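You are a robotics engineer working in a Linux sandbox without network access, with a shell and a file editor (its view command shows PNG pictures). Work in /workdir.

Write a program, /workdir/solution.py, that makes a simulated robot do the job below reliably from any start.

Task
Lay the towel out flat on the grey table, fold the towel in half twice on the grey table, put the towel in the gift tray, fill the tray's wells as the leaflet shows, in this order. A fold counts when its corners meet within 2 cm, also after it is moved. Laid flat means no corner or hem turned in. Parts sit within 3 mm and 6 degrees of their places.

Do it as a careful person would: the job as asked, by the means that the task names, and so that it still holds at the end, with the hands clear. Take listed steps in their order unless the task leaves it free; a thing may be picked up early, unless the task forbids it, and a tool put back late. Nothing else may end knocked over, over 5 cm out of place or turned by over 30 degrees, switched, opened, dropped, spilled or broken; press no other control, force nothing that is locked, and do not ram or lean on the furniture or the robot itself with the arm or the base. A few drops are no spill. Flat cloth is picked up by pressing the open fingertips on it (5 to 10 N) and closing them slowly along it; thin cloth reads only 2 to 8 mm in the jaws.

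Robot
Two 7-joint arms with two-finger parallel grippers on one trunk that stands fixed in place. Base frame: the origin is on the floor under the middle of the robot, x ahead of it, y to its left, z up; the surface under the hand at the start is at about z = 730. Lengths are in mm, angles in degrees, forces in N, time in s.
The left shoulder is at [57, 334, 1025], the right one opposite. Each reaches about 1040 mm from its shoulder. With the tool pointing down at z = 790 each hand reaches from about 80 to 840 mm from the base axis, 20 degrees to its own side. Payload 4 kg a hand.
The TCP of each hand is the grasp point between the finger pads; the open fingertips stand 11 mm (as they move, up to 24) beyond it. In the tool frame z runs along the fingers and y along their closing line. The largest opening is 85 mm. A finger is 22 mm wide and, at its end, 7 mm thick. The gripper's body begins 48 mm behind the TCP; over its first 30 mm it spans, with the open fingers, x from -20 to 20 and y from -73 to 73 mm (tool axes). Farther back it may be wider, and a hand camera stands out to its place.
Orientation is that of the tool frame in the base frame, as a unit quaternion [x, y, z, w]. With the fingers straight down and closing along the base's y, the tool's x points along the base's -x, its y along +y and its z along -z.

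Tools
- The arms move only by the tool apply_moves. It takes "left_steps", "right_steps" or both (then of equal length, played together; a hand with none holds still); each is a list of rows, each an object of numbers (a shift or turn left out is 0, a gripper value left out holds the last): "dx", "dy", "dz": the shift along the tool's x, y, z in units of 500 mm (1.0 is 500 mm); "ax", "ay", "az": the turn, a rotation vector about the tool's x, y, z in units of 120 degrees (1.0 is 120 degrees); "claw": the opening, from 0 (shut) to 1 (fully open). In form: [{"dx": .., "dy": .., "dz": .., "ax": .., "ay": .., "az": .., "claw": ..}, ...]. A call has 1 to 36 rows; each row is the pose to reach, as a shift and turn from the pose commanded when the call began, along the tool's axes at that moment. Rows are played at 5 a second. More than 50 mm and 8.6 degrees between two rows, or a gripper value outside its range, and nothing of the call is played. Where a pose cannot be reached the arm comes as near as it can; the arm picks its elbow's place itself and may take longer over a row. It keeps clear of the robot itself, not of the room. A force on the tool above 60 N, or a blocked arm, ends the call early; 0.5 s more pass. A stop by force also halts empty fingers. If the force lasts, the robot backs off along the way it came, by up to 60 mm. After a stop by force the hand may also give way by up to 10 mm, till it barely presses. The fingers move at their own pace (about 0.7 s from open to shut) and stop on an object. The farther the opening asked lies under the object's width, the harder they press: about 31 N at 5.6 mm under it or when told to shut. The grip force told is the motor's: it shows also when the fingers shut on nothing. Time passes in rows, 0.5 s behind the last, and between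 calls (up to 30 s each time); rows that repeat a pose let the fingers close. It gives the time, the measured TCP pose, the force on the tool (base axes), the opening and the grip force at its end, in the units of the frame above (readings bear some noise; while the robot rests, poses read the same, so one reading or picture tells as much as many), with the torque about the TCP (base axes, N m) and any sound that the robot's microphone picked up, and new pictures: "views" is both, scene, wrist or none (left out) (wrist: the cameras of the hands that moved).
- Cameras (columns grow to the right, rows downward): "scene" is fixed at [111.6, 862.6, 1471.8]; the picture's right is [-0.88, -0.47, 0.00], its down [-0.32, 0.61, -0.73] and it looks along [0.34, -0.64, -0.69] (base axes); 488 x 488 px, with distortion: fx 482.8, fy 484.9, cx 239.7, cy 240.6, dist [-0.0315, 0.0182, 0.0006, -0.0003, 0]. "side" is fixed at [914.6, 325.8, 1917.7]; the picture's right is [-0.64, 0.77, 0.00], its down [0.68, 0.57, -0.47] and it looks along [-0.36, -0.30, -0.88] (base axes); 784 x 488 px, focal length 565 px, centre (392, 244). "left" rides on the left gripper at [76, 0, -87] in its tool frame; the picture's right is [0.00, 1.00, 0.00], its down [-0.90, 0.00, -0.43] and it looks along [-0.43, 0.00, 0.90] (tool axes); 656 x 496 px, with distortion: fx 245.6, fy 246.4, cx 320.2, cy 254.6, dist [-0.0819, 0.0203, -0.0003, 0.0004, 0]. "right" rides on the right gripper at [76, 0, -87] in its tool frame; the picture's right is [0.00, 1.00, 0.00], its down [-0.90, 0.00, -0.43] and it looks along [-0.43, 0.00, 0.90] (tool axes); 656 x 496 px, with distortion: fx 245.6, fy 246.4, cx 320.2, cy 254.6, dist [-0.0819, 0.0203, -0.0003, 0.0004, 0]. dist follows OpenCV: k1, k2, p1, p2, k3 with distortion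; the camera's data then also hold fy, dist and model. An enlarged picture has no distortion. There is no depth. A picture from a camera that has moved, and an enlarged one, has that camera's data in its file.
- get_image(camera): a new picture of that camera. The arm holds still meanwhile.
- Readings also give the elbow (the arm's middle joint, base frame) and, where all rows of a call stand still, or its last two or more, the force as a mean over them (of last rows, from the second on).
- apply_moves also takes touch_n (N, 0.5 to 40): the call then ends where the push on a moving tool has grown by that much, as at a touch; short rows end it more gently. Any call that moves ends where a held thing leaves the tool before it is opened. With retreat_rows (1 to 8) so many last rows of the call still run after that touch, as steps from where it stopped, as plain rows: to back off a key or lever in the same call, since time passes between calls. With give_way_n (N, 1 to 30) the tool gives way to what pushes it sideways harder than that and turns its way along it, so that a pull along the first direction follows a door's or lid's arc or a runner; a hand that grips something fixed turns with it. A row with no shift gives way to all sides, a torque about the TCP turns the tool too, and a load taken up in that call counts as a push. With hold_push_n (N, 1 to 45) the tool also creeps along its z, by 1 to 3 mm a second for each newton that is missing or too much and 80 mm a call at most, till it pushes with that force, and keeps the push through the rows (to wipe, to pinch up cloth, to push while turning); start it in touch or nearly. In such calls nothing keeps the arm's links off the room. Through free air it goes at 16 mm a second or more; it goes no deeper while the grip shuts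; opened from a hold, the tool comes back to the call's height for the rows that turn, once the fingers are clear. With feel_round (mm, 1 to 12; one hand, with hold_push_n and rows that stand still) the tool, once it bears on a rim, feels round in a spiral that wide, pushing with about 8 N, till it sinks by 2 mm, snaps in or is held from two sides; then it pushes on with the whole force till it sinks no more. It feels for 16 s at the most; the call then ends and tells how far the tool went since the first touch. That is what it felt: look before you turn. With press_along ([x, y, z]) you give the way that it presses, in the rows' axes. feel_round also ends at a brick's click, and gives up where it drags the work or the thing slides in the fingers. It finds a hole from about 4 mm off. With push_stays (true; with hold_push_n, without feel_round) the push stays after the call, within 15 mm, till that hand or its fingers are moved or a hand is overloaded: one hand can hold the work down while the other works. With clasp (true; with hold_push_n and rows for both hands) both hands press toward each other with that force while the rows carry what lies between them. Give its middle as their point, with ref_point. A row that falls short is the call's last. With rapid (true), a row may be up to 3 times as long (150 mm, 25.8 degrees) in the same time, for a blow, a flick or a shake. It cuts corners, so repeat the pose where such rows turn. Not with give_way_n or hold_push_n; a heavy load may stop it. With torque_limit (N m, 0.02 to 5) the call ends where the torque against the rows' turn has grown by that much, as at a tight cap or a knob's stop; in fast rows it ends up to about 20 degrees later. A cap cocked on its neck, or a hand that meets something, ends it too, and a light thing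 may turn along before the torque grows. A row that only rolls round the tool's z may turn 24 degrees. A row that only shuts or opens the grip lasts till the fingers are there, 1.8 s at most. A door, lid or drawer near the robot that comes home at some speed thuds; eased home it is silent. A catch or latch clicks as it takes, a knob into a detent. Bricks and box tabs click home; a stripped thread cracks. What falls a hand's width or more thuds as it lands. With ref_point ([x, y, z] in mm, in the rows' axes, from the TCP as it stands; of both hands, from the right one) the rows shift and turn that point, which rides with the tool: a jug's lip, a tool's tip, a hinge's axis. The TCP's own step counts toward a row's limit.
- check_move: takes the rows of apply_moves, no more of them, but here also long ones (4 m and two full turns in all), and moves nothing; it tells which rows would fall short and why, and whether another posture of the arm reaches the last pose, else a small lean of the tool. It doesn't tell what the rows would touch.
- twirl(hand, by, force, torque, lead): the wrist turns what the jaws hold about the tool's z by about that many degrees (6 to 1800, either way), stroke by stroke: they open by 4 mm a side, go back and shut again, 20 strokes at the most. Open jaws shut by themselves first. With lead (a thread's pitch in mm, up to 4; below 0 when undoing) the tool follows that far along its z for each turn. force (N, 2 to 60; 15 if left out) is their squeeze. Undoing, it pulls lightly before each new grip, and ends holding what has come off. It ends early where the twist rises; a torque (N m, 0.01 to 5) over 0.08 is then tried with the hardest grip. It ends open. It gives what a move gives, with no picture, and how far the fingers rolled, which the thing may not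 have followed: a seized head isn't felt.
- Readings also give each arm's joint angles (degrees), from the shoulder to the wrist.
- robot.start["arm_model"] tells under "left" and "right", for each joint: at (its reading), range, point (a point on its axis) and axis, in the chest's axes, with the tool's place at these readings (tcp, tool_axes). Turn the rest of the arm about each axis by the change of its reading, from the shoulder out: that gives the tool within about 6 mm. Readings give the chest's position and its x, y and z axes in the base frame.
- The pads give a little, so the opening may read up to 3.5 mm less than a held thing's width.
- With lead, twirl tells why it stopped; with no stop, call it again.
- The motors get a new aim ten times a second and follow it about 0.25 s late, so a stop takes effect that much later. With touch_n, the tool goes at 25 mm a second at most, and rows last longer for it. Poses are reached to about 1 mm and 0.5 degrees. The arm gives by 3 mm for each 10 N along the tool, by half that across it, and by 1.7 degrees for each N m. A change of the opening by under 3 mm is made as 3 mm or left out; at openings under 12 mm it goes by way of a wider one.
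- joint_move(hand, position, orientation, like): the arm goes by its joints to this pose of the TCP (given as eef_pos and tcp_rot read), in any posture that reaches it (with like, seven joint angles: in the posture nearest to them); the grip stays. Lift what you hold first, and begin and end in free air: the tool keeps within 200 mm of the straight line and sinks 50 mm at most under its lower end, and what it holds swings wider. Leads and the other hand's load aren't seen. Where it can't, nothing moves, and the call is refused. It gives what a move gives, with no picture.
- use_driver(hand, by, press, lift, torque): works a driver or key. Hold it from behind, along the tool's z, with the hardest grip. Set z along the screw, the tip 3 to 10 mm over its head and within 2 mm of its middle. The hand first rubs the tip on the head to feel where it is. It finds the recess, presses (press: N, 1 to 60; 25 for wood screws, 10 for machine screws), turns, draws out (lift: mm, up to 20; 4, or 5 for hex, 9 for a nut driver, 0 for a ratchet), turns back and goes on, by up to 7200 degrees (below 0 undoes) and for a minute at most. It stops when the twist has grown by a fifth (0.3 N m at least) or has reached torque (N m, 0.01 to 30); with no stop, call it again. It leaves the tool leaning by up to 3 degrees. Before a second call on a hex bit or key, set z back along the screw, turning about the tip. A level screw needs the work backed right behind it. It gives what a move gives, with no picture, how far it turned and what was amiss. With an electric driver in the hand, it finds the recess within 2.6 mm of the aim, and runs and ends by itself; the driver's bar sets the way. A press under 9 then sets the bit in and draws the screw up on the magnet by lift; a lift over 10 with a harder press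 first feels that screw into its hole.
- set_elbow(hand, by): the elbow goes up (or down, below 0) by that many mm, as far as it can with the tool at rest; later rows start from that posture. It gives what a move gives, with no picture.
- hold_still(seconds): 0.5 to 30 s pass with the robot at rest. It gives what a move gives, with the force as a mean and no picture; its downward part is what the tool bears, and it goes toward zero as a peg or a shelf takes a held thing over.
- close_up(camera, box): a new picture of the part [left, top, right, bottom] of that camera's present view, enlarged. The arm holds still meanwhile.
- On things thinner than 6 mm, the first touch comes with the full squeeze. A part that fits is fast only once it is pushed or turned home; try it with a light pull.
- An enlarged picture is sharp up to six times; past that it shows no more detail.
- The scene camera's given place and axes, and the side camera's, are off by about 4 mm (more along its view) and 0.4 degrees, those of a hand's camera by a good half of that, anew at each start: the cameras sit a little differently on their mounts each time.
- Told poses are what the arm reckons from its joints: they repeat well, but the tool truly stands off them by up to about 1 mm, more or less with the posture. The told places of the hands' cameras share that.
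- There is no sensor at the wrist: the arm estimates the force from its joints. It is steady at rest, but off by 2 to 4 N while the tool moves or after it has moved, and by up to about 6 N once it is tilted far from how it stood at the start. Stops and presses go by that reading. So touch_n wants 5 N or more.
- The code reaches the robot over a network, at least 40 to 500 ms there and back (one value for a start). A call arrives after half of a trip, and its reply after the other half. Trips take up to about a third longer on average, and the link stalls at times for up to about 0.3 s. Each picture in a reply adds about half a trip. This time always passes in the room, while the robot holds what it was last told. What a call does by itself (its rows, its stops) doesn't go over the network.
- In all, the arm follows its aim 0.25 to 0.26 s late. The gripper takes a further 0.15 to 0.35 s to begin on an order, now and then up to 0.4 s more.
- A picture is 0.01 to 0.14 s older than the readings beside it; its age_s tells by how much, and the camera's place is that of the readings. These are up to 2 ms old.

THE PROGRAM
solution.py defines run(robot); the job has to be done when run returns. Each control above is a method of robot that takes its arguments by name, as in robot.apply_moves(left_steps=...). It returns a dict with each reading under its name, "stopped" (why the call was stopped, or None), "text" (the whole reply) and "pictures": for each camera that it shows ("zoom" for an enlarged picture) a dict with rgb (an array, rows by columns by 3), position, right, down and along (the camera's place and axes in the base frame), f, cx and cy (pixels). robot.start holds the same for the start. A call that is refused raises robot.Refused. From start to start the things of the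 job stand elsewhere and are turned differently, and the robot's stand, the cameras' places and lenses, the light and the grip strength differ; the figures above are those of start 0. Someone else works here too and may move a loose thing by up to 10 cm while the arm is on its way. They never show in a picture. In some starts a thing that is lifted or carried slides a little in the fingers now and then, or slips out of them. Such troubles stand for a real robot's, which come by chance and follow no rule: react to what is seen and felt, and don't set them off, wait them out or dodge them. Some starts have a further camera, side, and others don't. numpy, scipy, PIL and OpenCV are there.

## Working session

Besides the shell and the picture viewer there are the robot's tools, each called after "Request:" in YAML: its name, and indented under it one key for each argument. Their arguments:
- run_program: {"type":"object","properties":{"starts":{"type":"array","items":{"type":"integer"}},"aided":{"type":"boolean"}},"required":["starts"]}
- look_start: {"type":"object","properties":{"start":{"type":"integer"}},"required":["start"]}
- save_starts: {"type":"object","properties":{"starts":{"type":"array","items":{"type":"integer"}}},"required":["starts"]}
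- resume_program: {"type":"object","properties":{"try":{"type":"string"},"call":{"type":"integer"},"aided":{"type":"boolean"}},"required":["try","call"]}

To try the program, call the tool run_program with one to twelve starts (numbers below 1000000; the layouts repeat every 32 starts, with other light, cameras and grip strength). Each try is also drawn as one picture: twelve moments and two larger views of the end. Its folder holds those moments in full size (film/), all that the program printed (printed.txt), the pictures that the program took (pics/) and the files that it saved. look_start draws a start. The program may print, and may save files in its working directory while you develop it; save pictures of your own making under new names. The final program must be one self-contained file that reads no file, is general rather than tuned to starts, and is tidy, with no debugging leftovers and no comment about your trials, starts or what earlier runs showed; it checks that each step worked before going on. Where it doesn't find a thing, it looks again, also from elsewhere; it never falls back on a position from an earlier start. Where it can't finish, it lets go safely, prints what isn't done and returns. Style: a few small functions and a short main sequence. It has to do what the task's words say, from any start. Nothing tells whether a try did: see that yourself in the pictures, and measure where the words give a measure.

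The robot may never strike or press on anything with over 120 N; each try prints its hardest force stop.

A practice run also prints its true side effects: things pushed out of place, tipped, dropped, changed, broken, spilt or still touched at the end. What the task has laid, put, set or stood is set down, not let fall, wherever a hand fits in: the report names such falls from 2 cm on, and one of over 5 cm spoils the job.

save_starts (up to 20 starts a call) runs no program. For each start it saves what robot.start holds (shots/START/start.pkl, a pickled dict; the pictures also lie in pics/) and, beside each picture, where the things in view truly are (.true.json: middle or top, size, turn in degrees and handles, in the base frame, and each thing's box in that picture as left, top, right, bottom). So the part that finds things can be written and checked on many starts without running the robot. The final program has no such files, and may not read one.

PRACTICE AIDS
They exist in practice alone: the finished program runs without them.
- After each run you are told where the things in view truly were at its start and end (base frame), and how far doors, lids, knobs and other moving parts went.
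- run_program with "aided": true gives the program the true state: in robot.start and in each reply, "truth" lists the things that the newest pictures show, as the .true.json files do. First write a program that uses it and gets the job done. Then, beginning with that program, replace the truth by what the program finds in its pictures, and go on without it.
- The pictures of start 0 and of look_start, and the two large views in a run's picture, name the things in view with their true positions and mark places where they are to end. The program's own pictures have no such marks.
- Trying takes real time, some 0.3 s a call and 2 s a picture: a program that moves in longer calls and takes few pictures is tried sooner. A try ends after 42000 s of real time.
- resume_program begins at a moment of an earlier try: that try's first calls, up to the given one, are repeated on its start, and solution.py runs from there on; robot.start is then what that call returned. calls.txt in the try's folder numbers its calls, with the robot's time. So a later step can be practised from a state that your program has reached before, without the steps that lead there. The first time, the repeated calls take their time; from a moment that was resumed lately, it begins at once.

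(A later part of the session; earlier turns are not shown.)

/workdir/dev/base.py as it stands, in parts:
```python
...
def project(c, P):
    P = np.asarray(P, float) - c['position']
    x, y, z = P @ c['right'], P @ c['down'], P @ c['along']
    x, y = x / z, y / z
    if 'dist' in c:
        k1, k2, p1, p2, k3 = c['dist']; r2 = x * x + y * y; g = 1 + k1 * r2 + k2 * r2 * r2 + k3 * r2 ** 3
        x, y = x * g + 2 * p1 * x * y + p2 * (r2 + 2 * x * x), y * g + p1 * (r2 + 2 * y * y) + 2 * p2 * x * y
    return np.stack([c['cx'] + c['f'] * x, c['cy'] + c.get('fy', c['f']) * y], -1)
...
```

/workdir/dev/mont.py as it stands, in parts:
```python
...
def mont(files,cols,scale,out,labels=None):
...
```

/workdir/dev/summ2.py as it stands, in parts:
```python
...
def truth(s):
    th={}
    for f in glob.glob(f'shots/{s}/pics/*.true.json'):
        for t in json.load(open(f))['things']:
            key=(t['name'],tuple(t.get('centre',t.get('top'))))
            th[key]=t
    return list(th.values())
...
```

```bash
cd /workdir; ls; ls dev runs; cat dev/base.py; cat dev/mont.py
```

```text
dev
pics
runs
shots
solution.py
start0
dev:
base.py
e1.py
e2.py
e3.py
e4.py
e5.py
kin.py
m.png
m1.png
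m2.png
mont.py
summ.py
summ.txt
summ2.py

runs:
003_start0
004_start0
004_start6
005_start0
006_start0
006_start32
007_start0
008_start0
009_start0
010_start0
011_start0
012_start0
013_start0
014_start0
015_start0
016_start1
016_start11
016_start12
016_start13
016_start15
016_start17
016_start2
016_start23
016_start27
016_start3
016_start6
016_start8
import numpy as np, cv2, time, pickle
from scipy.spatial.transform import Rotation as Rot, Slerp

DOWN = np.diag([-1.0, 1.0, -1.0])
CAM_AT = np.array([76.0, 0, -87.0])
def Rz(a): return Rot.from_euler('z', a, degrees=True).as_matrix()
def Ry(a): return Rot.from_euler('y', a, degrees=True).as_matrix()
def Rx(a): return Rot.from_euler('x', a, degrees=True).as_matrix()
def down(yaw=0, pitch=0, roll=0):
    return Rz(yaw) @ Ry(pitch) @ Rx(roll) @ DOWN

class Bot:
    def __init__(s, robot):
        s.r = robot; s.last = robot.start
        s.cmd = {h: s.pose(h) for h in ('left', 'right')}
        s.claw = {h: s.last[h + '_width'] / 85 for h in ('left', 'right')}
        s.n = 0
    def pose(s, h):
        return np.array(s.last[h + '_eef_pos'], float), Rot.from_quat(s.last[h + '_tcp_rot']).as_matrix()
    def play(s, paths, **kw):
        """paths: hand -> list of (p,R,claw or None)"""
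        n = len(next(iter(paths.values())))
        for i in range(0, n, 36):
            a = {}
            for h, path in paths.items():
                p0, R0 = s.cmd[h]; rows = []
                for p, R, c in path[i:i + 36]:
                    d = R0.T @ (p - p0) / 500; w = np.degrees(Rot.from_matrix(R0.T @ R).as_rotvec()) / 120
                    row = dict(zip(('dx', 'dy', 'dz', 'ax', 'ay', 'az'), map(float, [*d, *w])))
                    if c is not None: row['claw'] = float(np.clip(c / 85, 0, 1))
                    rows.append(row)
                a[h + '_steps'] = rows
            k = dict(kw)
            if i + 36 < n: k.pop('views', None)
            s.last = {**s.last, **s.r.apply_moves(**a, **k)}
            for h, path in paths.items():
                p, R, c = path[i:i + 36][-1]
                mp, mR = s.pose(h)
                if s.last['stopped'] or 'hold_push_n' in kw or np.linalg.norm(mp - p) > 8: s.cmd[h] = (mp, mR)
                else: s.cmd[h] = (np.array(p, float), R)
            if s.last['stopped']:
                print('STOP', s.last['stopped']); break
        return s.last
    def line(s, a, b, n, claw=None):
        sl = Slerp([0, 1], Rot.from_matrix([a[1], b[1]]))
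        return [(a[0] + (np.array(b[0], float) - a[0]) * t, sl(t).as_matrix(), claw) for t in np.arange(1, n + 1) / n]
    def need(s, a, b, step, turn=8):
        return max(1, int(np.ceil(max(np.linalg.norm(a[0] - b[0]) / step, np.degrees(Rot.from_matrix(a[1].T @ b[1]).magnitude()) / turn))))
    def go(s, step=45, claw=None, kw={}, **t):
        t = {h: (np.array(v[0], float), v[1] if v[1] is not None else s.cmd[h][1]) for h, v in t.items()}
        n = max(s.need(s.cmd[h], v, step) for h, v in t.items())
        return s.play({h: s.line(s.cmd[h], v, n, claw) for h, v in t.items()}, **kw)
    def grip(s, h, w, n=1, **kw):
        return s.play({h: [(*s.cmd[h], w)] * n}, **kw)
    def save(s, name, obj):
        pickle.dump(obj, open(name + '.pkl', 'wb'))
    def shot(s, cam, name=None, box=None):
        r = s.r.close_up(camera=cam, box=[int(b) for b in box]) if box is not None else s.r.get_image(camera=cam)
        p = r['pictures']['zoom' if box is not None else cam]
        if name:
            s.save(name, dict(pic=p, truth=r.get('truth'), reading={k: v for k, v in s.last.items() if k != 'pictures'}))
            cv2.imwrite(name + '.png', p['rgb'][..., ::-1])
        return p
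def project(c, P):
    P = np.asarray(P, float) - c['position']
    x, y, z = P @ c['right'], P @ c['down'], P @ c['along']
    x, y = x / z, y / z
    if 'dist' in c:
        k1, k2, p1, p2, k3 = c['dist']; r2 = x * x + y * y; g = 1 + k1 * r2 + k2 * r2 * r2 + k3 * r2 ** 3
        x, y = x * g + 2 * p1 * x * y + p2 * (r2 + 2 * x * x), y * g + p1 * (r2 + 2 * y * y) + 2 * p2 * x * y
    return np.stack([c['cx'] + c['f'] * x, c['cy'] + c.get('fy', c['f']) * y], -1)
def find(truth, name):
    T = truth['things'] if isinstance(truth, dict) else truth
    return [t for t in T if t['name'] == name]
def tw(b):
    r=b.r.get_image(camera='scene'); t=find(r['truth'],'towel')
    if t: print('   towel',t[0]['own_corners'],t[0]['lies_open'],t[0]['top_z'])
    return t[0] if t else None
def rd(b,h,tag=''):
    L=b.last; print(tag,'t',L['clock'],h,L[h+'_eef_pos'],'F',L[h+'_contact_force'],'w',L[h+'_width'],'g',L[h+'_gripper_force'],L['stopped'],'real %.0f'%(time.time()-T0))
T0=time.time(); CAMS={}
def zoom_at(b,cam,P,size,name):
    if cam in('scene','side'):
        if cam not in CAMS: CAMS[cam]=b.r.start.get('pictures',{}).get(cam) or b.shot(cam)
        p=CAMS[cam]
    else:
        q,R=b.pose(cam)
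        p=dict(position=q+R@CAM_AT,right=R@[0,1,0],down=R@[-.9,0,-.43],along=R@[-.43,0,.9],f=245.6,cx=320.2,cy=254.6,dist=[-0.0819,0.0203,0,0,0],rgb=np.zeros((496,656)))
    px=project(p,P); H,W=p['rgb'].shape[:2]
    s=size*p['f']/((np.array(P)-p['position'])@p['along'])/2; sy=min(s*H/W,H/2-1); s=min(s,W/2-1)
    x=np.clip(px[0],s,W-s-1);y=np.clip(px[1],sy,H-sy-1)
    return b.shot(cam,name,[x-s,y-sy,x+s,y+sy])
def tipz(w): return 730+25.3-(57-np.sqrt(57**2-max(w/2-5,0)**2))
def pinch(b, w=36, rows=3, f=7, **t):
    """t: hand=(xy,R)"""
    b.go(**{h:([*v[0][:2],800],v[1]) for h,v in t.items()},claw=w)
    b.go(**{h:([*v[0][:2],tipz(w)+3],v[1]) for h,v in t.items()},step=15)
    r=b.play({h:[(*b.cmd[h],c) for c in [w,w]+list(np.linspace(w,0,rows+1)[1:])] for h in t},hold_push_n=f)
    for h in t: rd(b,h,'pinch')
def top(b,h,c,name,z=950,zoom=520):
    b.go(**{h:([c[0]+10,c[1],z],down(0,10))},claw=85)
    zoom_at(b,h,[c[0],c[1],730],zoom,name)
def corners(b):
    return np.array(tw(b)['own_corners'])
def path(b, step=25, kw={}, claw=None, **t):
    """t: hand -> list of (p,R); all same length; piecewise linear"""
    cur={h:b.cmd[h] for h in t}; out={h:[] for h in t}
    for i in range(len(next(iter(t.values())))):
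        nx={h:(np.array(t[h][i][0],float),cur[h][1] if t[h][i][1] is None else t[h][i][1]) for h in t}
        n=max(b.need(cur[h],nx[h],step) for h in t)
        for h in t: out[h]+=b.line(cur[h],nx[h],n,claw)
        cur=nx
    return b.play(out,**kw)
def view(b,name,c=(470,90),h='right',size=600):
    o='left' if h=='right' else 'right'
    b.go(**{o:([400,450 if o=='left' else -350,1000],down(0)),h:([c[0]+40,c[1],980],down(0,10))},claw=85)
    zoom_at(b,h,[c[0],c[1],730],size,name)
def pinch(b, w=40, z=753, up=800, **t):
    """t: hand=(xy,R)"""
    b.go(**{h:([*v[0][:2],up],v[1]) for h,v in t.items()},claw=w)
    a={}
    for h,v in t.items():
        R=v[1]; tip=np.array([*v[0][:2],z-24.]); p=tip-R[:,2]*24
        sinx=abs(R[2,0]); p[2]+=11*sinx
        a[h]=b.line(b.cmd[h],(p+[0,0,6],R),2)+[(p+[0,0,2],R,None),(p,R,None),(p,R,None),(p,R,0),(p,R,0),(p,R,0)]
    b.play(a)
    for h in t: rd(b,h,'pinch')
def view(b,name,c=(470,90),h='right',size=560):
    o='left' if h=='right' else 'right'
    b.go(**{o:([400,450 if o=='left' else -350,1000],down(0)),h:([c[0]+75,c[1],1030],down(0,0))},claw=85)
    zoom_at(b,h,[c[0],c[1],730],size,name)
def frame(p,q):
    u=(p-q)[:2]; u=u/np.linalg.norm(u); v=np.array([u[1],-u[0]]); return u,v,np.degrees(np.arctan2(v[1],v[0]))
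import cv2,sys,numpy as np
def mont(files,cols,scale,out,labels=None):
    ims=[]
    for i,f in enumerate(files):
        im=cv2.imread(f) if isinstance(f,str) else f
        im=cv2.resize(im,None,fx=scale,fy=scale,interpolation=cv2.INTER_AREA if scale<1 else cv2.INTER_CUBIC)
        cv2.putText(im,str(labels[i]) if labels else (f.split('/')[-1] if isinstance(f,str) else str(i)),(4,16),0,0.5,(0,0,255),1,cv2.LINE_AA)
        ims.append(im)
    h=max(i.shape[0] for i in ims);w=max(i.shape[1] for i in ims)
    rows=(len(ims)+cols-1)//cols
    M=np.zeros((rows*h,cols*w,3),np.uint8)
    for i,im in enumerate(ims):
        M[i//cols*h:i//cols*h+im.shape[0],i%cols*w:i%cols*w+im.shape[1]]=im
    cv2.imwrite(out,M)
if __name__=='__main__':
    mont(sys.argv[4:],int(sys.argv[2]),float(sys.argv[3]),sys.argv[1])
```

View /workdir/start0/pics/000_scene.png

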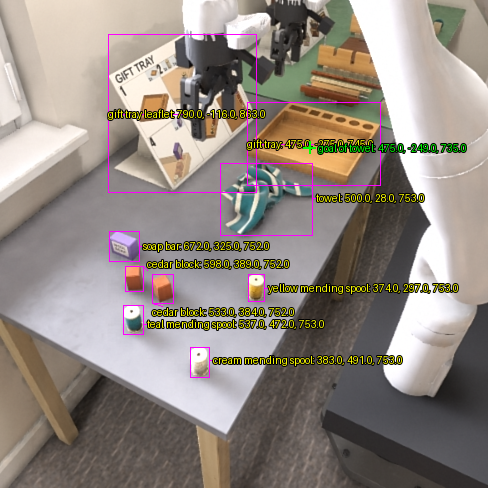

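View /workdir/start0/pics/000_side.png

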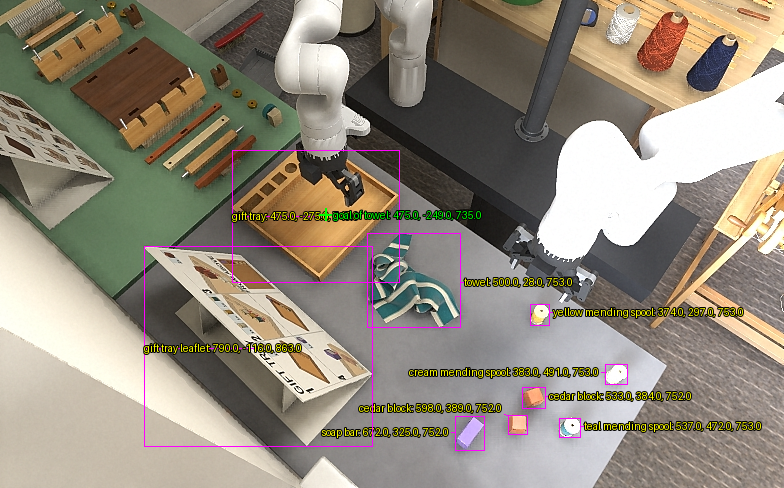

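```bash
cd /workdir/dev; python3 mont.py m.png 4 0.6 $(for s in 1 2 3 6 8 11; do echo ../runs/016_start$s/sl.png ../runs/016_start$s/sr.png; done); python3 mont.py m1.png 4 0.6 ../runs/016_start*/tw.png;  python3 mont.py m2.png 4 0.6 ../runs/016_start*/wells.png; cat e5.py
```

```text
def run(robot):
    b = Bot(robot)
    T=robot.start['truth']
    tab=np.array(find(T,'grey table')[0]['top'])
    b.go(left=([430,280,1150],down(0,0)),right=([430,-280,1150],down(0,0))); rd(b,'left'); rd(b,'right')
    b.shot('left','sl'); b.shot('right','sr')
    c=np.array(find(T,'towel')[0]['centre']); h='left' if c[1]>0 else 'right'; o='left' if h=='right' else 'right'
    b.go(**{h:([c[0]+40,c[1],980],down(0)),o:([400,400 if o=='left' else -400,1100],down(0))}); rd(b,h)
    zoom_at(b,h,[c[0],c[1],730],420,'tw')
    w=tab+[-140,-444,30]
    b.go(left=([min(tab[0]-80,560),min(tab[1]+340,600),1020],down(30)),right=([w[0]+30,max(w[1],-650),950],down(-30))); rd(b,'left'); rd(b,'right')
    b.shot('left','parts'); b.shot('right','wells')
```

View /workdir/dev/m.png

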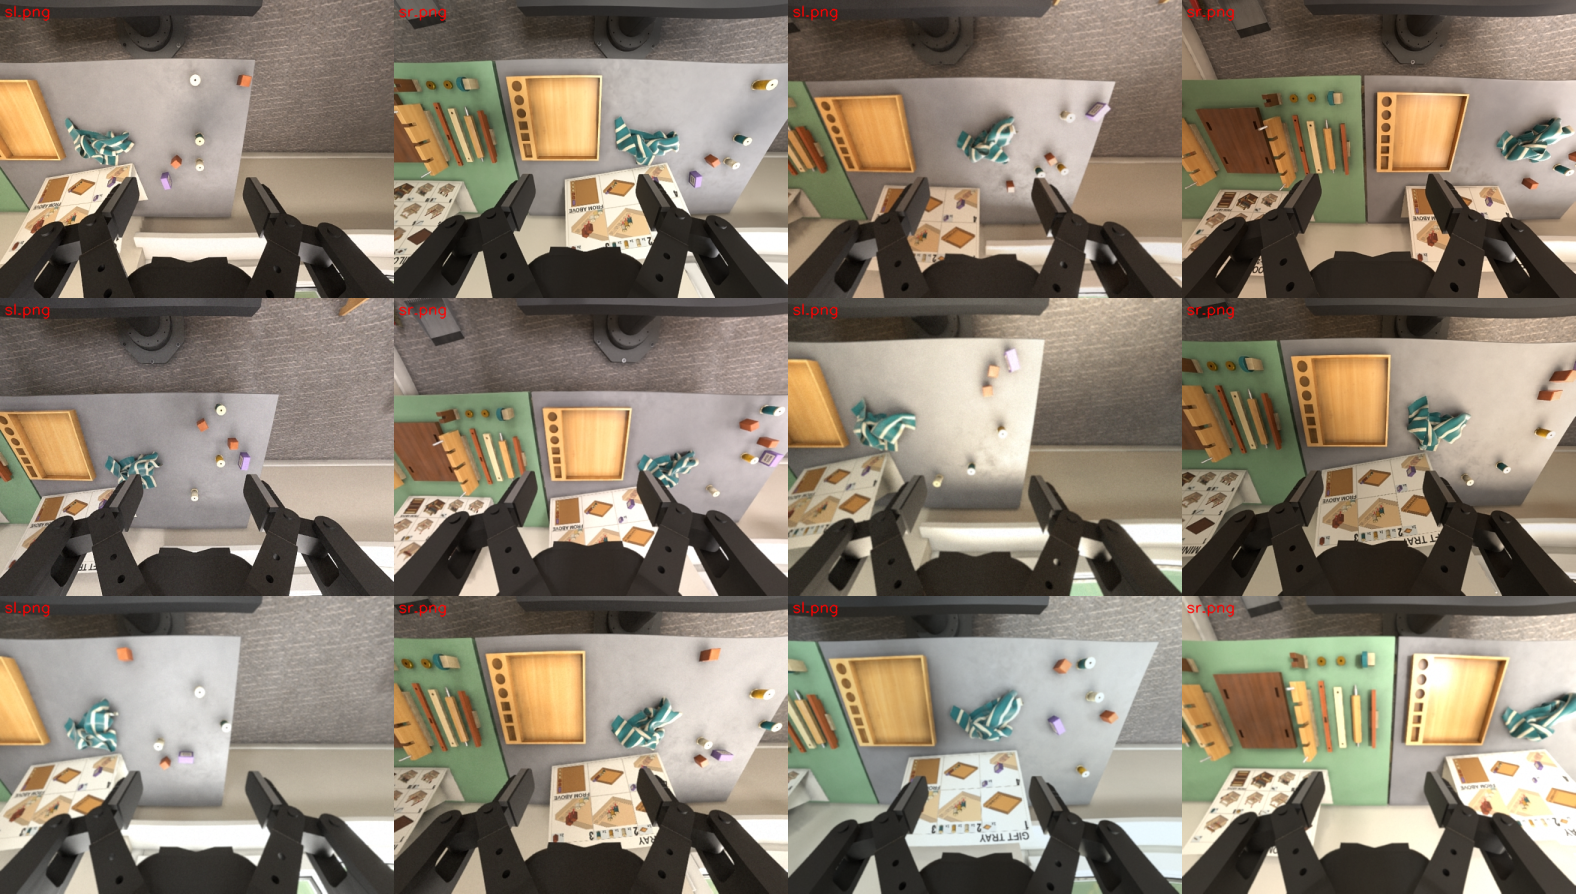

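View /workdir/dev/m1.png

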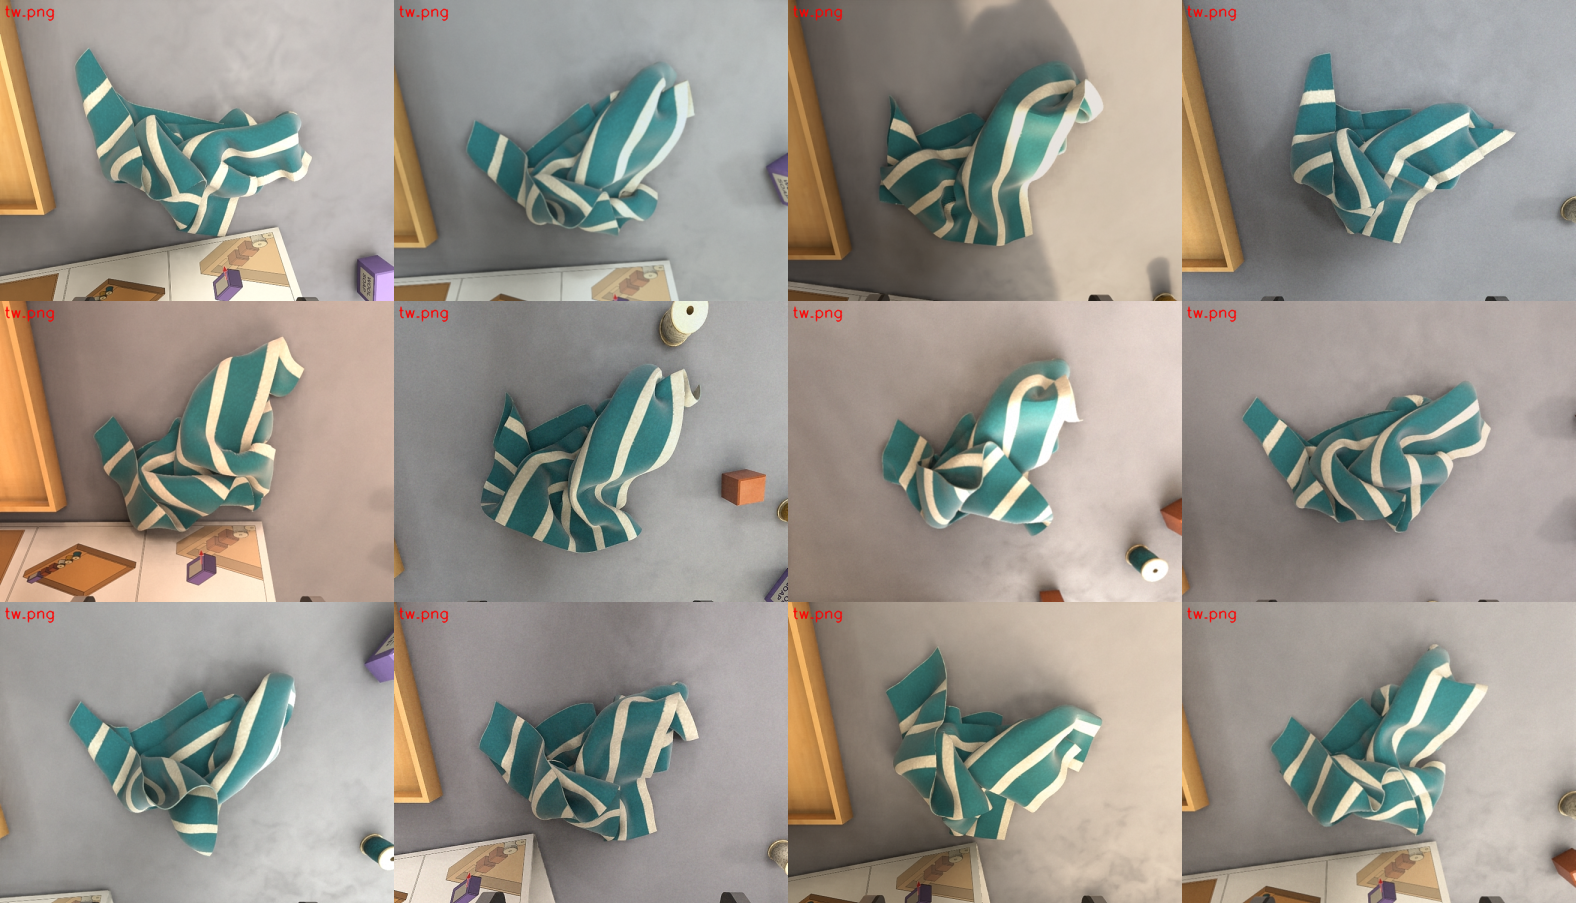

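View /workdir/dev/m2.png

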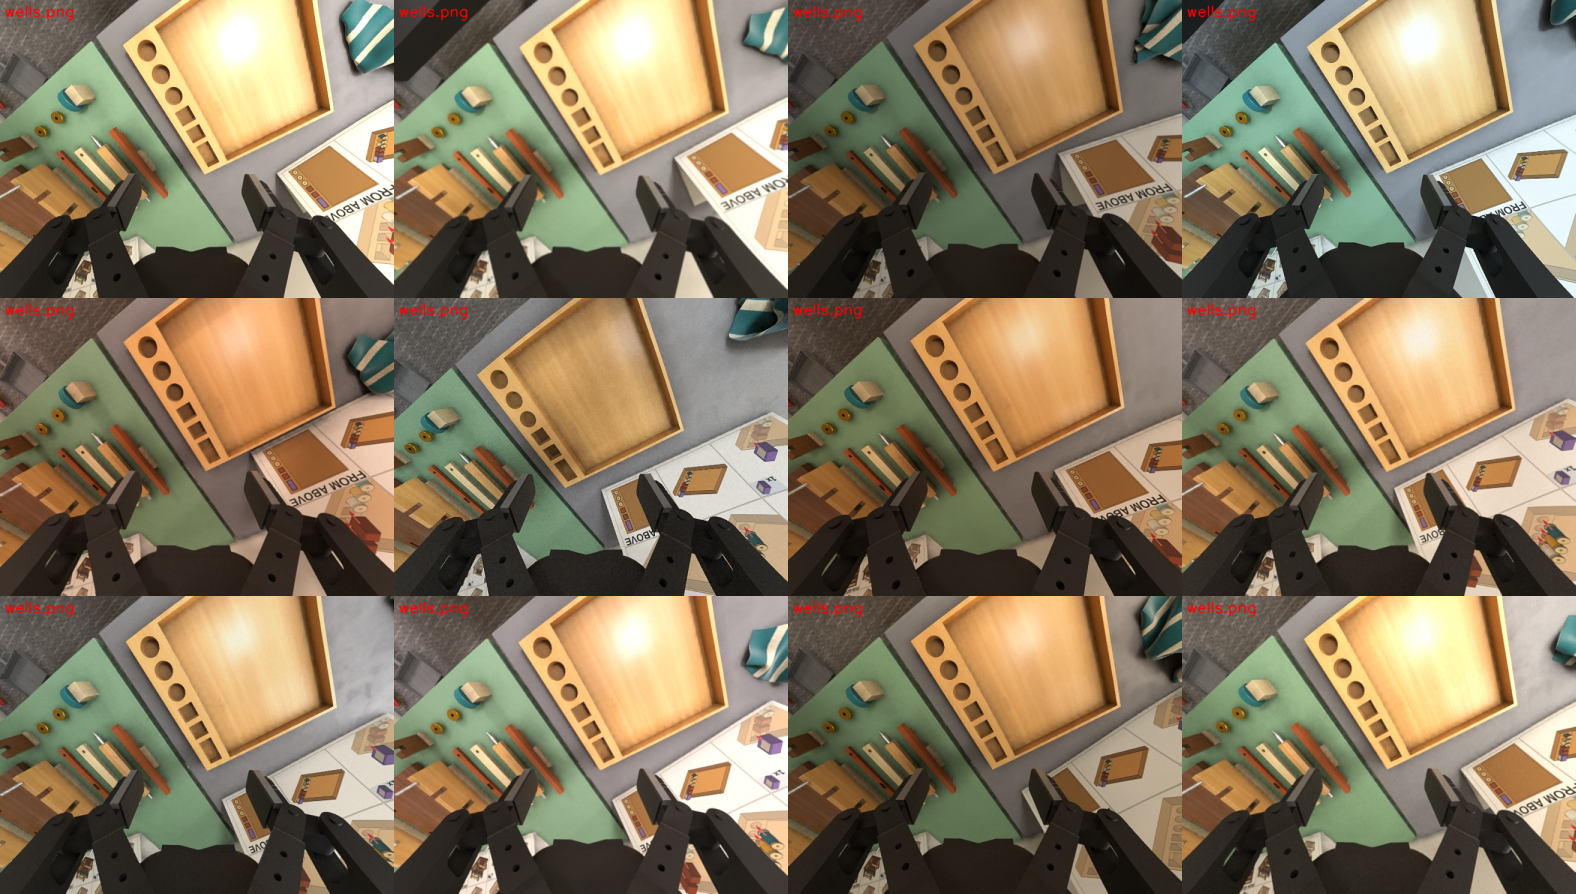

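```bash
cd /workdir/dev; python3 - <<'E'
import cv2,pickle,numpy as np
from mont import mont
S=[1,2,3,6,8,11,12,13,15,17,23,27]
mont([cv2.imread(f'../runs/016_start{s}/parts.png')[:340,130:530] for s in S],4,1,'m.png',S)
d=pickle.load(open('../runs/016_start1/parts.pkl','rb'))
for t in d['truth']: print({k:v for k,v in t.items() if k not in('box',)})
print({k:v for k,v in d['pic'].items() if k!='rgb'})
from summ2 import truth
E
```

```text
{'name': 'towel', 'centre': [557.0, -58.0, 751.0], 'corners': [[654.0, -21.0, 731.0], [511.0, 45.0, 731.0], [456.0, -161.0, 741.0], [581.0, -158.0, 745.0]], 'top_z': 801.0, 'own_corners': [[573.0, 53.0, 731.0], [525.0, -92.0, 731.0], [456.0, -161.0, 741.0], [654.0, -21.0, 731.0]], 'lies_open': 0.2}
{'name': 'grey table', 'top': [615.0, -45.0, 730.0], 'size': [1010.0, 640.0], 'yaw': -90.0}
{'name': 'gift tray', 'top': [475.0, -349.0, 735.0], 'size': [222.0, 270.0], 'yaw': -90.0}
{'name': 'cedar block', 'centre': [347.0, 434.0, 752.0], 'size': [28.0, 28.0, 44.0], 'yaw': 171.0, 'tilt': 0, 'foot_top_z': [730.0, 774.0]}
{'name': 'cedar block', 'centre': [622.0, 221.0, 752.0], 'size': [28.0, 28.0, 44.0], 'yaw': 43.0, 'tilt': 0, 'foot_top_z': [730.0, 774.0]}
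{'name': 'soap bar', 'centre': [709.0, 178.0, 752.0], 'size': [26.0, 54.0, 45.0], 'yaw': -76.0, 'tilt': 0, 'foot_top_z': [730.0, 775.0]}
{'name': 'teal mending spool', 'centre': [532.0, 305.0, 753.0], 'size': [30.0, 30.0, 46.0], 'yaw': -134.0, 'tilt': 0, 'foot_top_z': [730.0, 776.0]}
{'name': 'yellow mending spool', 'centre': [347.0, 288.0, 753.0], 'size': [30.0, 30.0, 46.0], 'yaw': -57.0, 'tilt': 0, 'foot_top_z': [730.0, 776.0]}
{'name': 'cream mending spool', 'centre': [633.0, 308.0, 753.0], 'size': [30.0, 30.0, 46.0], 'yaw': 132.0, 'tilt': 0, 'foot_top_z': [730.0, 776.0]}
{'name': 'gift tray', 'centre': [475.0, -375.0, 745.0], 'size': [286.0, 282.0, 30.0], 'yaw': -90.0, 'tilt': 0, 'foot_top_z': [730.0, 760.0]}
{'name': 'stretcher', 'centre': [530.0, -632.0, 747.0], 'size': [196.0, 12.0, 30.0], 'yaw': 0.0, 'tilt': 0, 'foot_top_z': [732.0, 762.0]}
{'name': 'loom beam', 'centre': [524.0, -690.0, 743.0], 'size': [26.0, 26.0, 211.0], 'yaw': -90.0, 'tilt': 90, 'foot_top_z': [730.0, 756.0]}
{'name': 'hand wheel', 'centre': [350.0, -660.0, 761.0], 'size': [42.0, 42.0, 20.0], 'yaw': 90.0, 'tilt': 90, 'foot_top_z': [740.0, 782.0]}
{'name': 'cross rail', 'centre': [530.0, -748.0, 736.0], 'size': [210.0, 24.0, 12.0], 'yaw': 0.0, 'tilt': 0, 'foot_top_z': [730.0, 742.0]}
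{'name': 'thumb nut', 'centre': [350.0, -730.0, 736.0], 'size': [26.0, 26.0, 12.0], 'yaw': -90.0, 'tilt': 0, 'foot_top_z': [730.0, 742.0]}
{'name': 'keeper strip', 'centre': [530.0, -800.0, 735.0], 'size': [16.0, 250.0, 10.0], 'yaw': -90.0, 'tilt': 0, 'foot_top_z': [730.0, 740.0]}
{'position': array([ 469.2,  256.6, 1107.4]), 'right': array([-0.501 ,  0.8654, -0.0029]), 'down': array([0.7792, 0.4525, 0.4336]), 'along': array([ 0.3766,  0.215 , -0.9011]), 'f': 245.6, 'cx': 320.2, 'cy': 254.6, 'fy': 246.4, 'dist': array([-0.0819,  0.0203, -0.0003,  0.0004,  0.    ]), 'model': 'radial', 'age_s': 0.019}
```

View /workdir/dev/m.png

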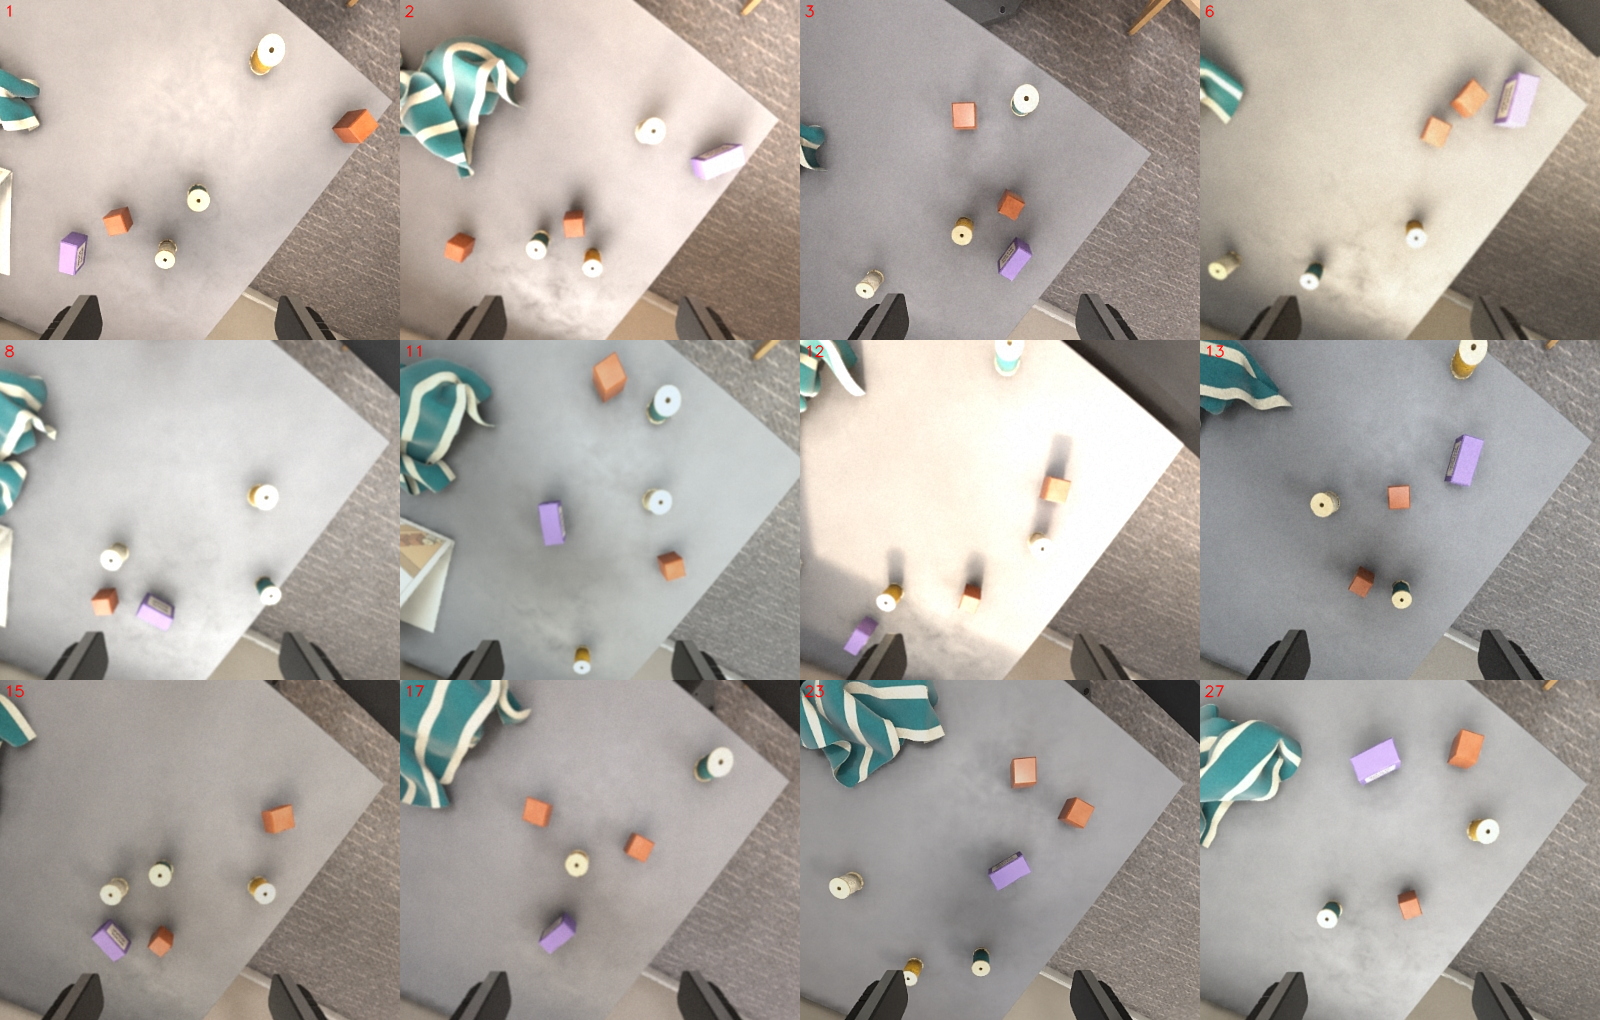

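```bash
cd /workdir/dev; python3 - <<'E'
import cv2,pickle,numpy as np
from mont import mont
exec(open('base.py').read())
S=[1,2,3,6,8,11,12,13,15,17,23,27]
for s in S:
    o=[]
    for n in ('sl','sr','tw','parts','wells'):
        im=cv2.imread(f'../runs/016_start{s}/{n}.png'); o.append('%s %3.0f %3.0f'%(n,im.mean(),np.median(im)))
    print(s,' | '.join(o))
acc=[]
for s in S:
    d=pickle.load(open(f'../runs/016_start{s}/wells.pkl','rb'))
    t=[t for t in d['truth'] if t['name']=='gift tray' and 'centre' in t][0]; c=np.array(t['centre'])
    xs=np.arange(-160,160,.25); ys=np.arange(-160,-70,.25)
    X,Y=np.meshgrid(xs,ys); P=np.stack([X+c[0],Y+c[1],0*X+760],-1)
    m=project(d['pic'],P).astype(np.float32)
    acc.append(cv2.remap(d['pic']['rgb'],m[...,0],m[...,1],cv2.INTER_CUBIC)[...,::-1])
M=np.mean(acc,0).astype(np.uint8)
mont([M,acc[0],acc[7]],1,1,'m.png',['mean',1,13])
E
```

```text
1 sl 120 120 | sr 121 118 | tw 159 171 | parts 146 152 | wells 133 137
2 sl 110 108 | sr 101  92 | tw 160 155 | parts 147 154 | wells  94  88
3 sl 119 127 | sr 122 117 | tw 138 142 | parts 127 139 | wells 132 134
6 sl 128 125 | sr 106  94 | tw 145 146 | parts 132 131 | wells  94  87
8 sl 143 153 | sr 129 128 | tw 153 155 | parts 154 166 | wells 127 123
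11 sl 138 153 | sr 146 151 | tw 146 157 | parts 141 151 | wells 134 141
12 sl 165 171 | sr 105  95 | tw 129 117 | parts 151 148 | wells  83  80
13 sl 112 125 | sr 115 115 | tw 141 153 | parts 123 141 | wells 127 133
15 sl 131 141 | sr 127 127 | tw 146 149 | parts 119 130 | wells 101  94
17 sl 132 144 | sr 111 120 | tw 136 135 | parts 124 141 | wells 111 111
23 sl 123 138 | sr 135 148 | tw 146 154 | parts 117 135 | wells 120 119
27 sl 140 151 | sr 111 106 | tw 160 163 | parts 137 148 | wells 117 115
```

View /workdir/dev/m.png

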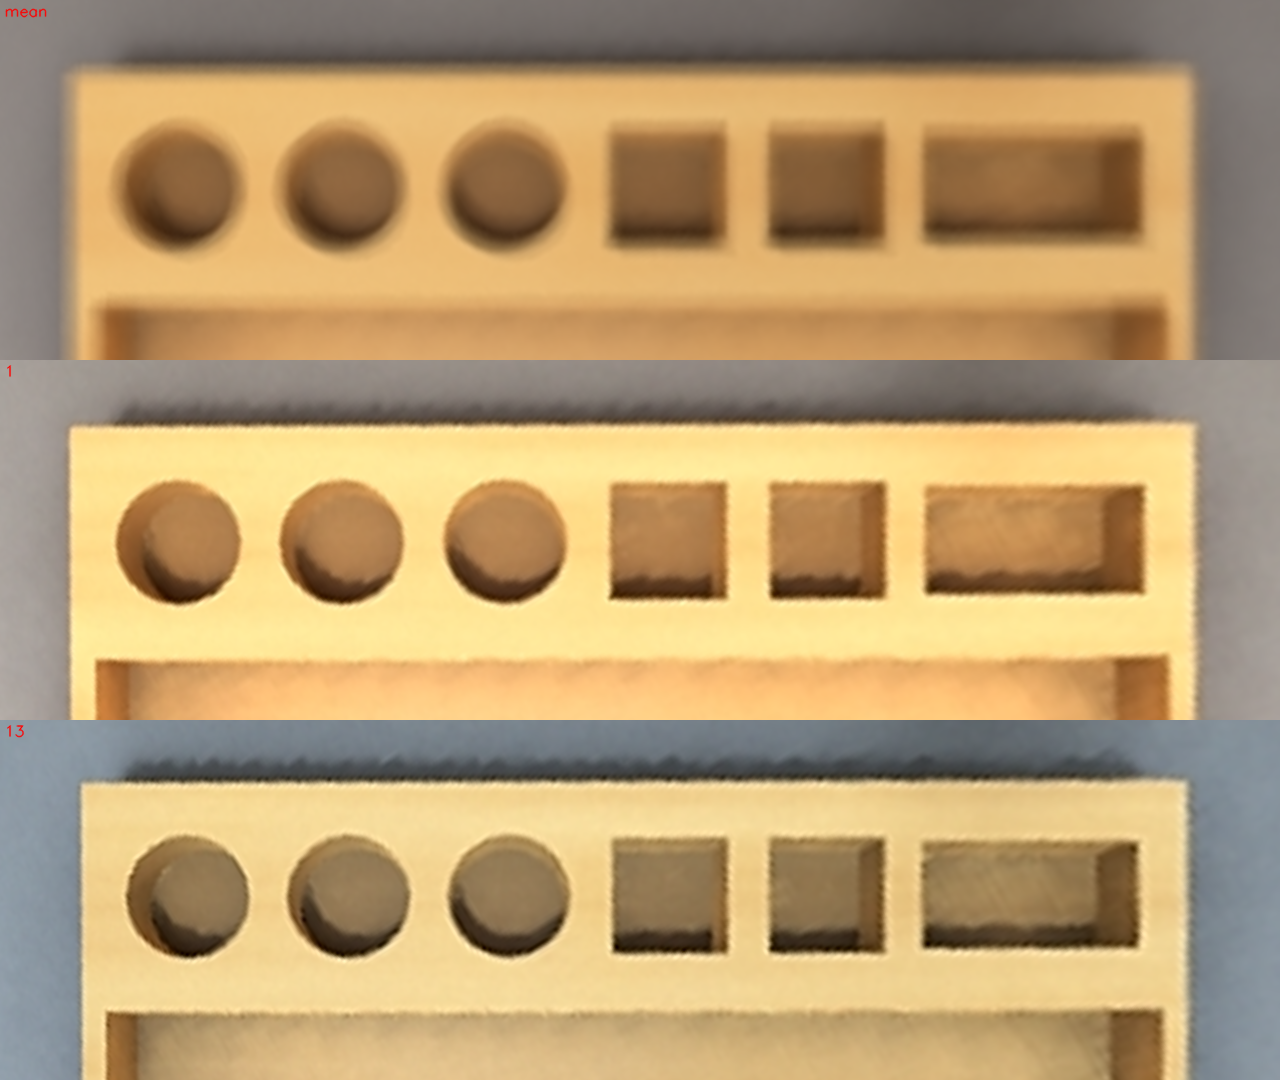

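```bash
cd /workdir/dev; cat summ2.py | head -30; python3 - <<'E'
import numpy as np,json,glob,cv2,io,contextlib
with contextlib.redirect_stdout(io.StringIO()):
    from summ2 import truth
from mont import mont
ims=[]
for s in range(32):
    T=truth(s); T=list(T.values()) if isinstance(T,dict) else T
    g=lambda n:[t for t in T if t['name']==n]
    tab=np.array(g('grey table')[0]['top'][:2]); lf=g('gift tray leaflet')[0]
    P=[t for t in T if any(k in t['name'] for k in('spool','cedar','soap'))]
    C=np.array([t['centre'][:2] for t in P])
    a=np.radians(lf['yaw']); R=np.array([[np.cos(a),-np.sin(a)],[np.sin(a),np.cos(a)]])
    q=(C-lf['centre'][:2])@R; d=np.linalg.norm(np.maximum(abs(q)-np.array(lf['size'][:2])/2,0),axis=1)
    D=np.linalg.norm(C[:,None]-C,axis=2)+1e3*np.eye(len(C))
    r=np.linalg.norm(C-[57,334],axis=1)
    print(s,tab.astype(int),len(P),'reach %d..%d'%(r.min(),r.max()),'leaf %d'%d.min(),'mut %d'%D.min(),'inway',int(((C[:,1]-tab[1]<320)&(C[:,0]-tab[0]<90)).sum()))
    im=np.full((250,300,3),255,np.uint8); f=lambda p:(int(150-(p[1]-tab[1])*.28),int(120-(p[0]-tab[0])*.28))
    cv2.rectangle(im,f(tab+[320,505]),f(tab-[320,505]),(0,0,0))
    cv2.rectangle(im,f(tab+[1,-187]),f(tab+[-281,-473]),(0,128,255))
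    cv2.polylines(im,[np.array([f(lf['centre'][:2]+R@(np.array(lf['size'][:2])/2*k)) for k in([1,1],[1,-1],[-1,-1],[-1,1])])],True,(0,0,255))
    for c in C: cv2.circle(im,f(c),4,(255,0,0),-1)
    for sh in([57,334],[57,-334]): cv2.circle(im,f(np.array(sh)),int(730*.28),(0,180,0)); cv2.circle(im,f(np.array(sh)),3,(0,180,0),-1)
    ims.append(im)
mont(ims,8,.66,'m.png',list(range(32)))
E
```

```text
import json,pickle,sys,glob,numpy as np
def truth(s):
    th={}
    for f in glob.glob(f'shots/{s}/pics/*.true.json'):
        for t in json.load(open(f))['things']:
            key=(t['name'],tuple(t.get('centre',t.get('top'))))
            th[key]=t
    return list(th.values())
if __name__=='__main__':
  for s in range(32):
    st=pickle.load(open(f'shots/{s}/start.pkl','rb'))
    T=truth(s)
    tab=[t for t in T if t['name']=='grey table'][0]
    o=np.array(tab['top'])
    tr=[t for t in T if t['name']=='gift tray' and 'centre' in t][0]
    tw=[t for t in T if t['name']=='towel'][0]
    lf=[t for t in T if t['name']=='gift tray leaflet']
    P=np.array([t['centre'] for t in T if 'spool' in t['name'] or 'block' in t['name'] or 'soap' in t['name']])-o
    print(s,'side' in st['pictures'],'tab',o.astype(int),tab['yaw'],'tray',(tr['centre']-o)[:2].astype(int),tr['yaw'],'towel',(tw['centre']-o)[:2].astype(int),tw['lies_open'],'leaf',[((l['centre']-o)[:2].astype(int).tolist(),l['yaw']) for l in lf],'parts',len(P),P[:,:2].min(0).astype(int),P[:,:2].max(0).astype(int), set(t['name'] for t in T)-{'towel','grey table','gift tray','cedar block','soap bar','teal mending spool','yellow mending spool','cream mending spool','gift tray leaflet'} or '')Traceback (most recent call last):
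  File "<stdin>", line 9, in <module>
IndexError: list index out of range
```

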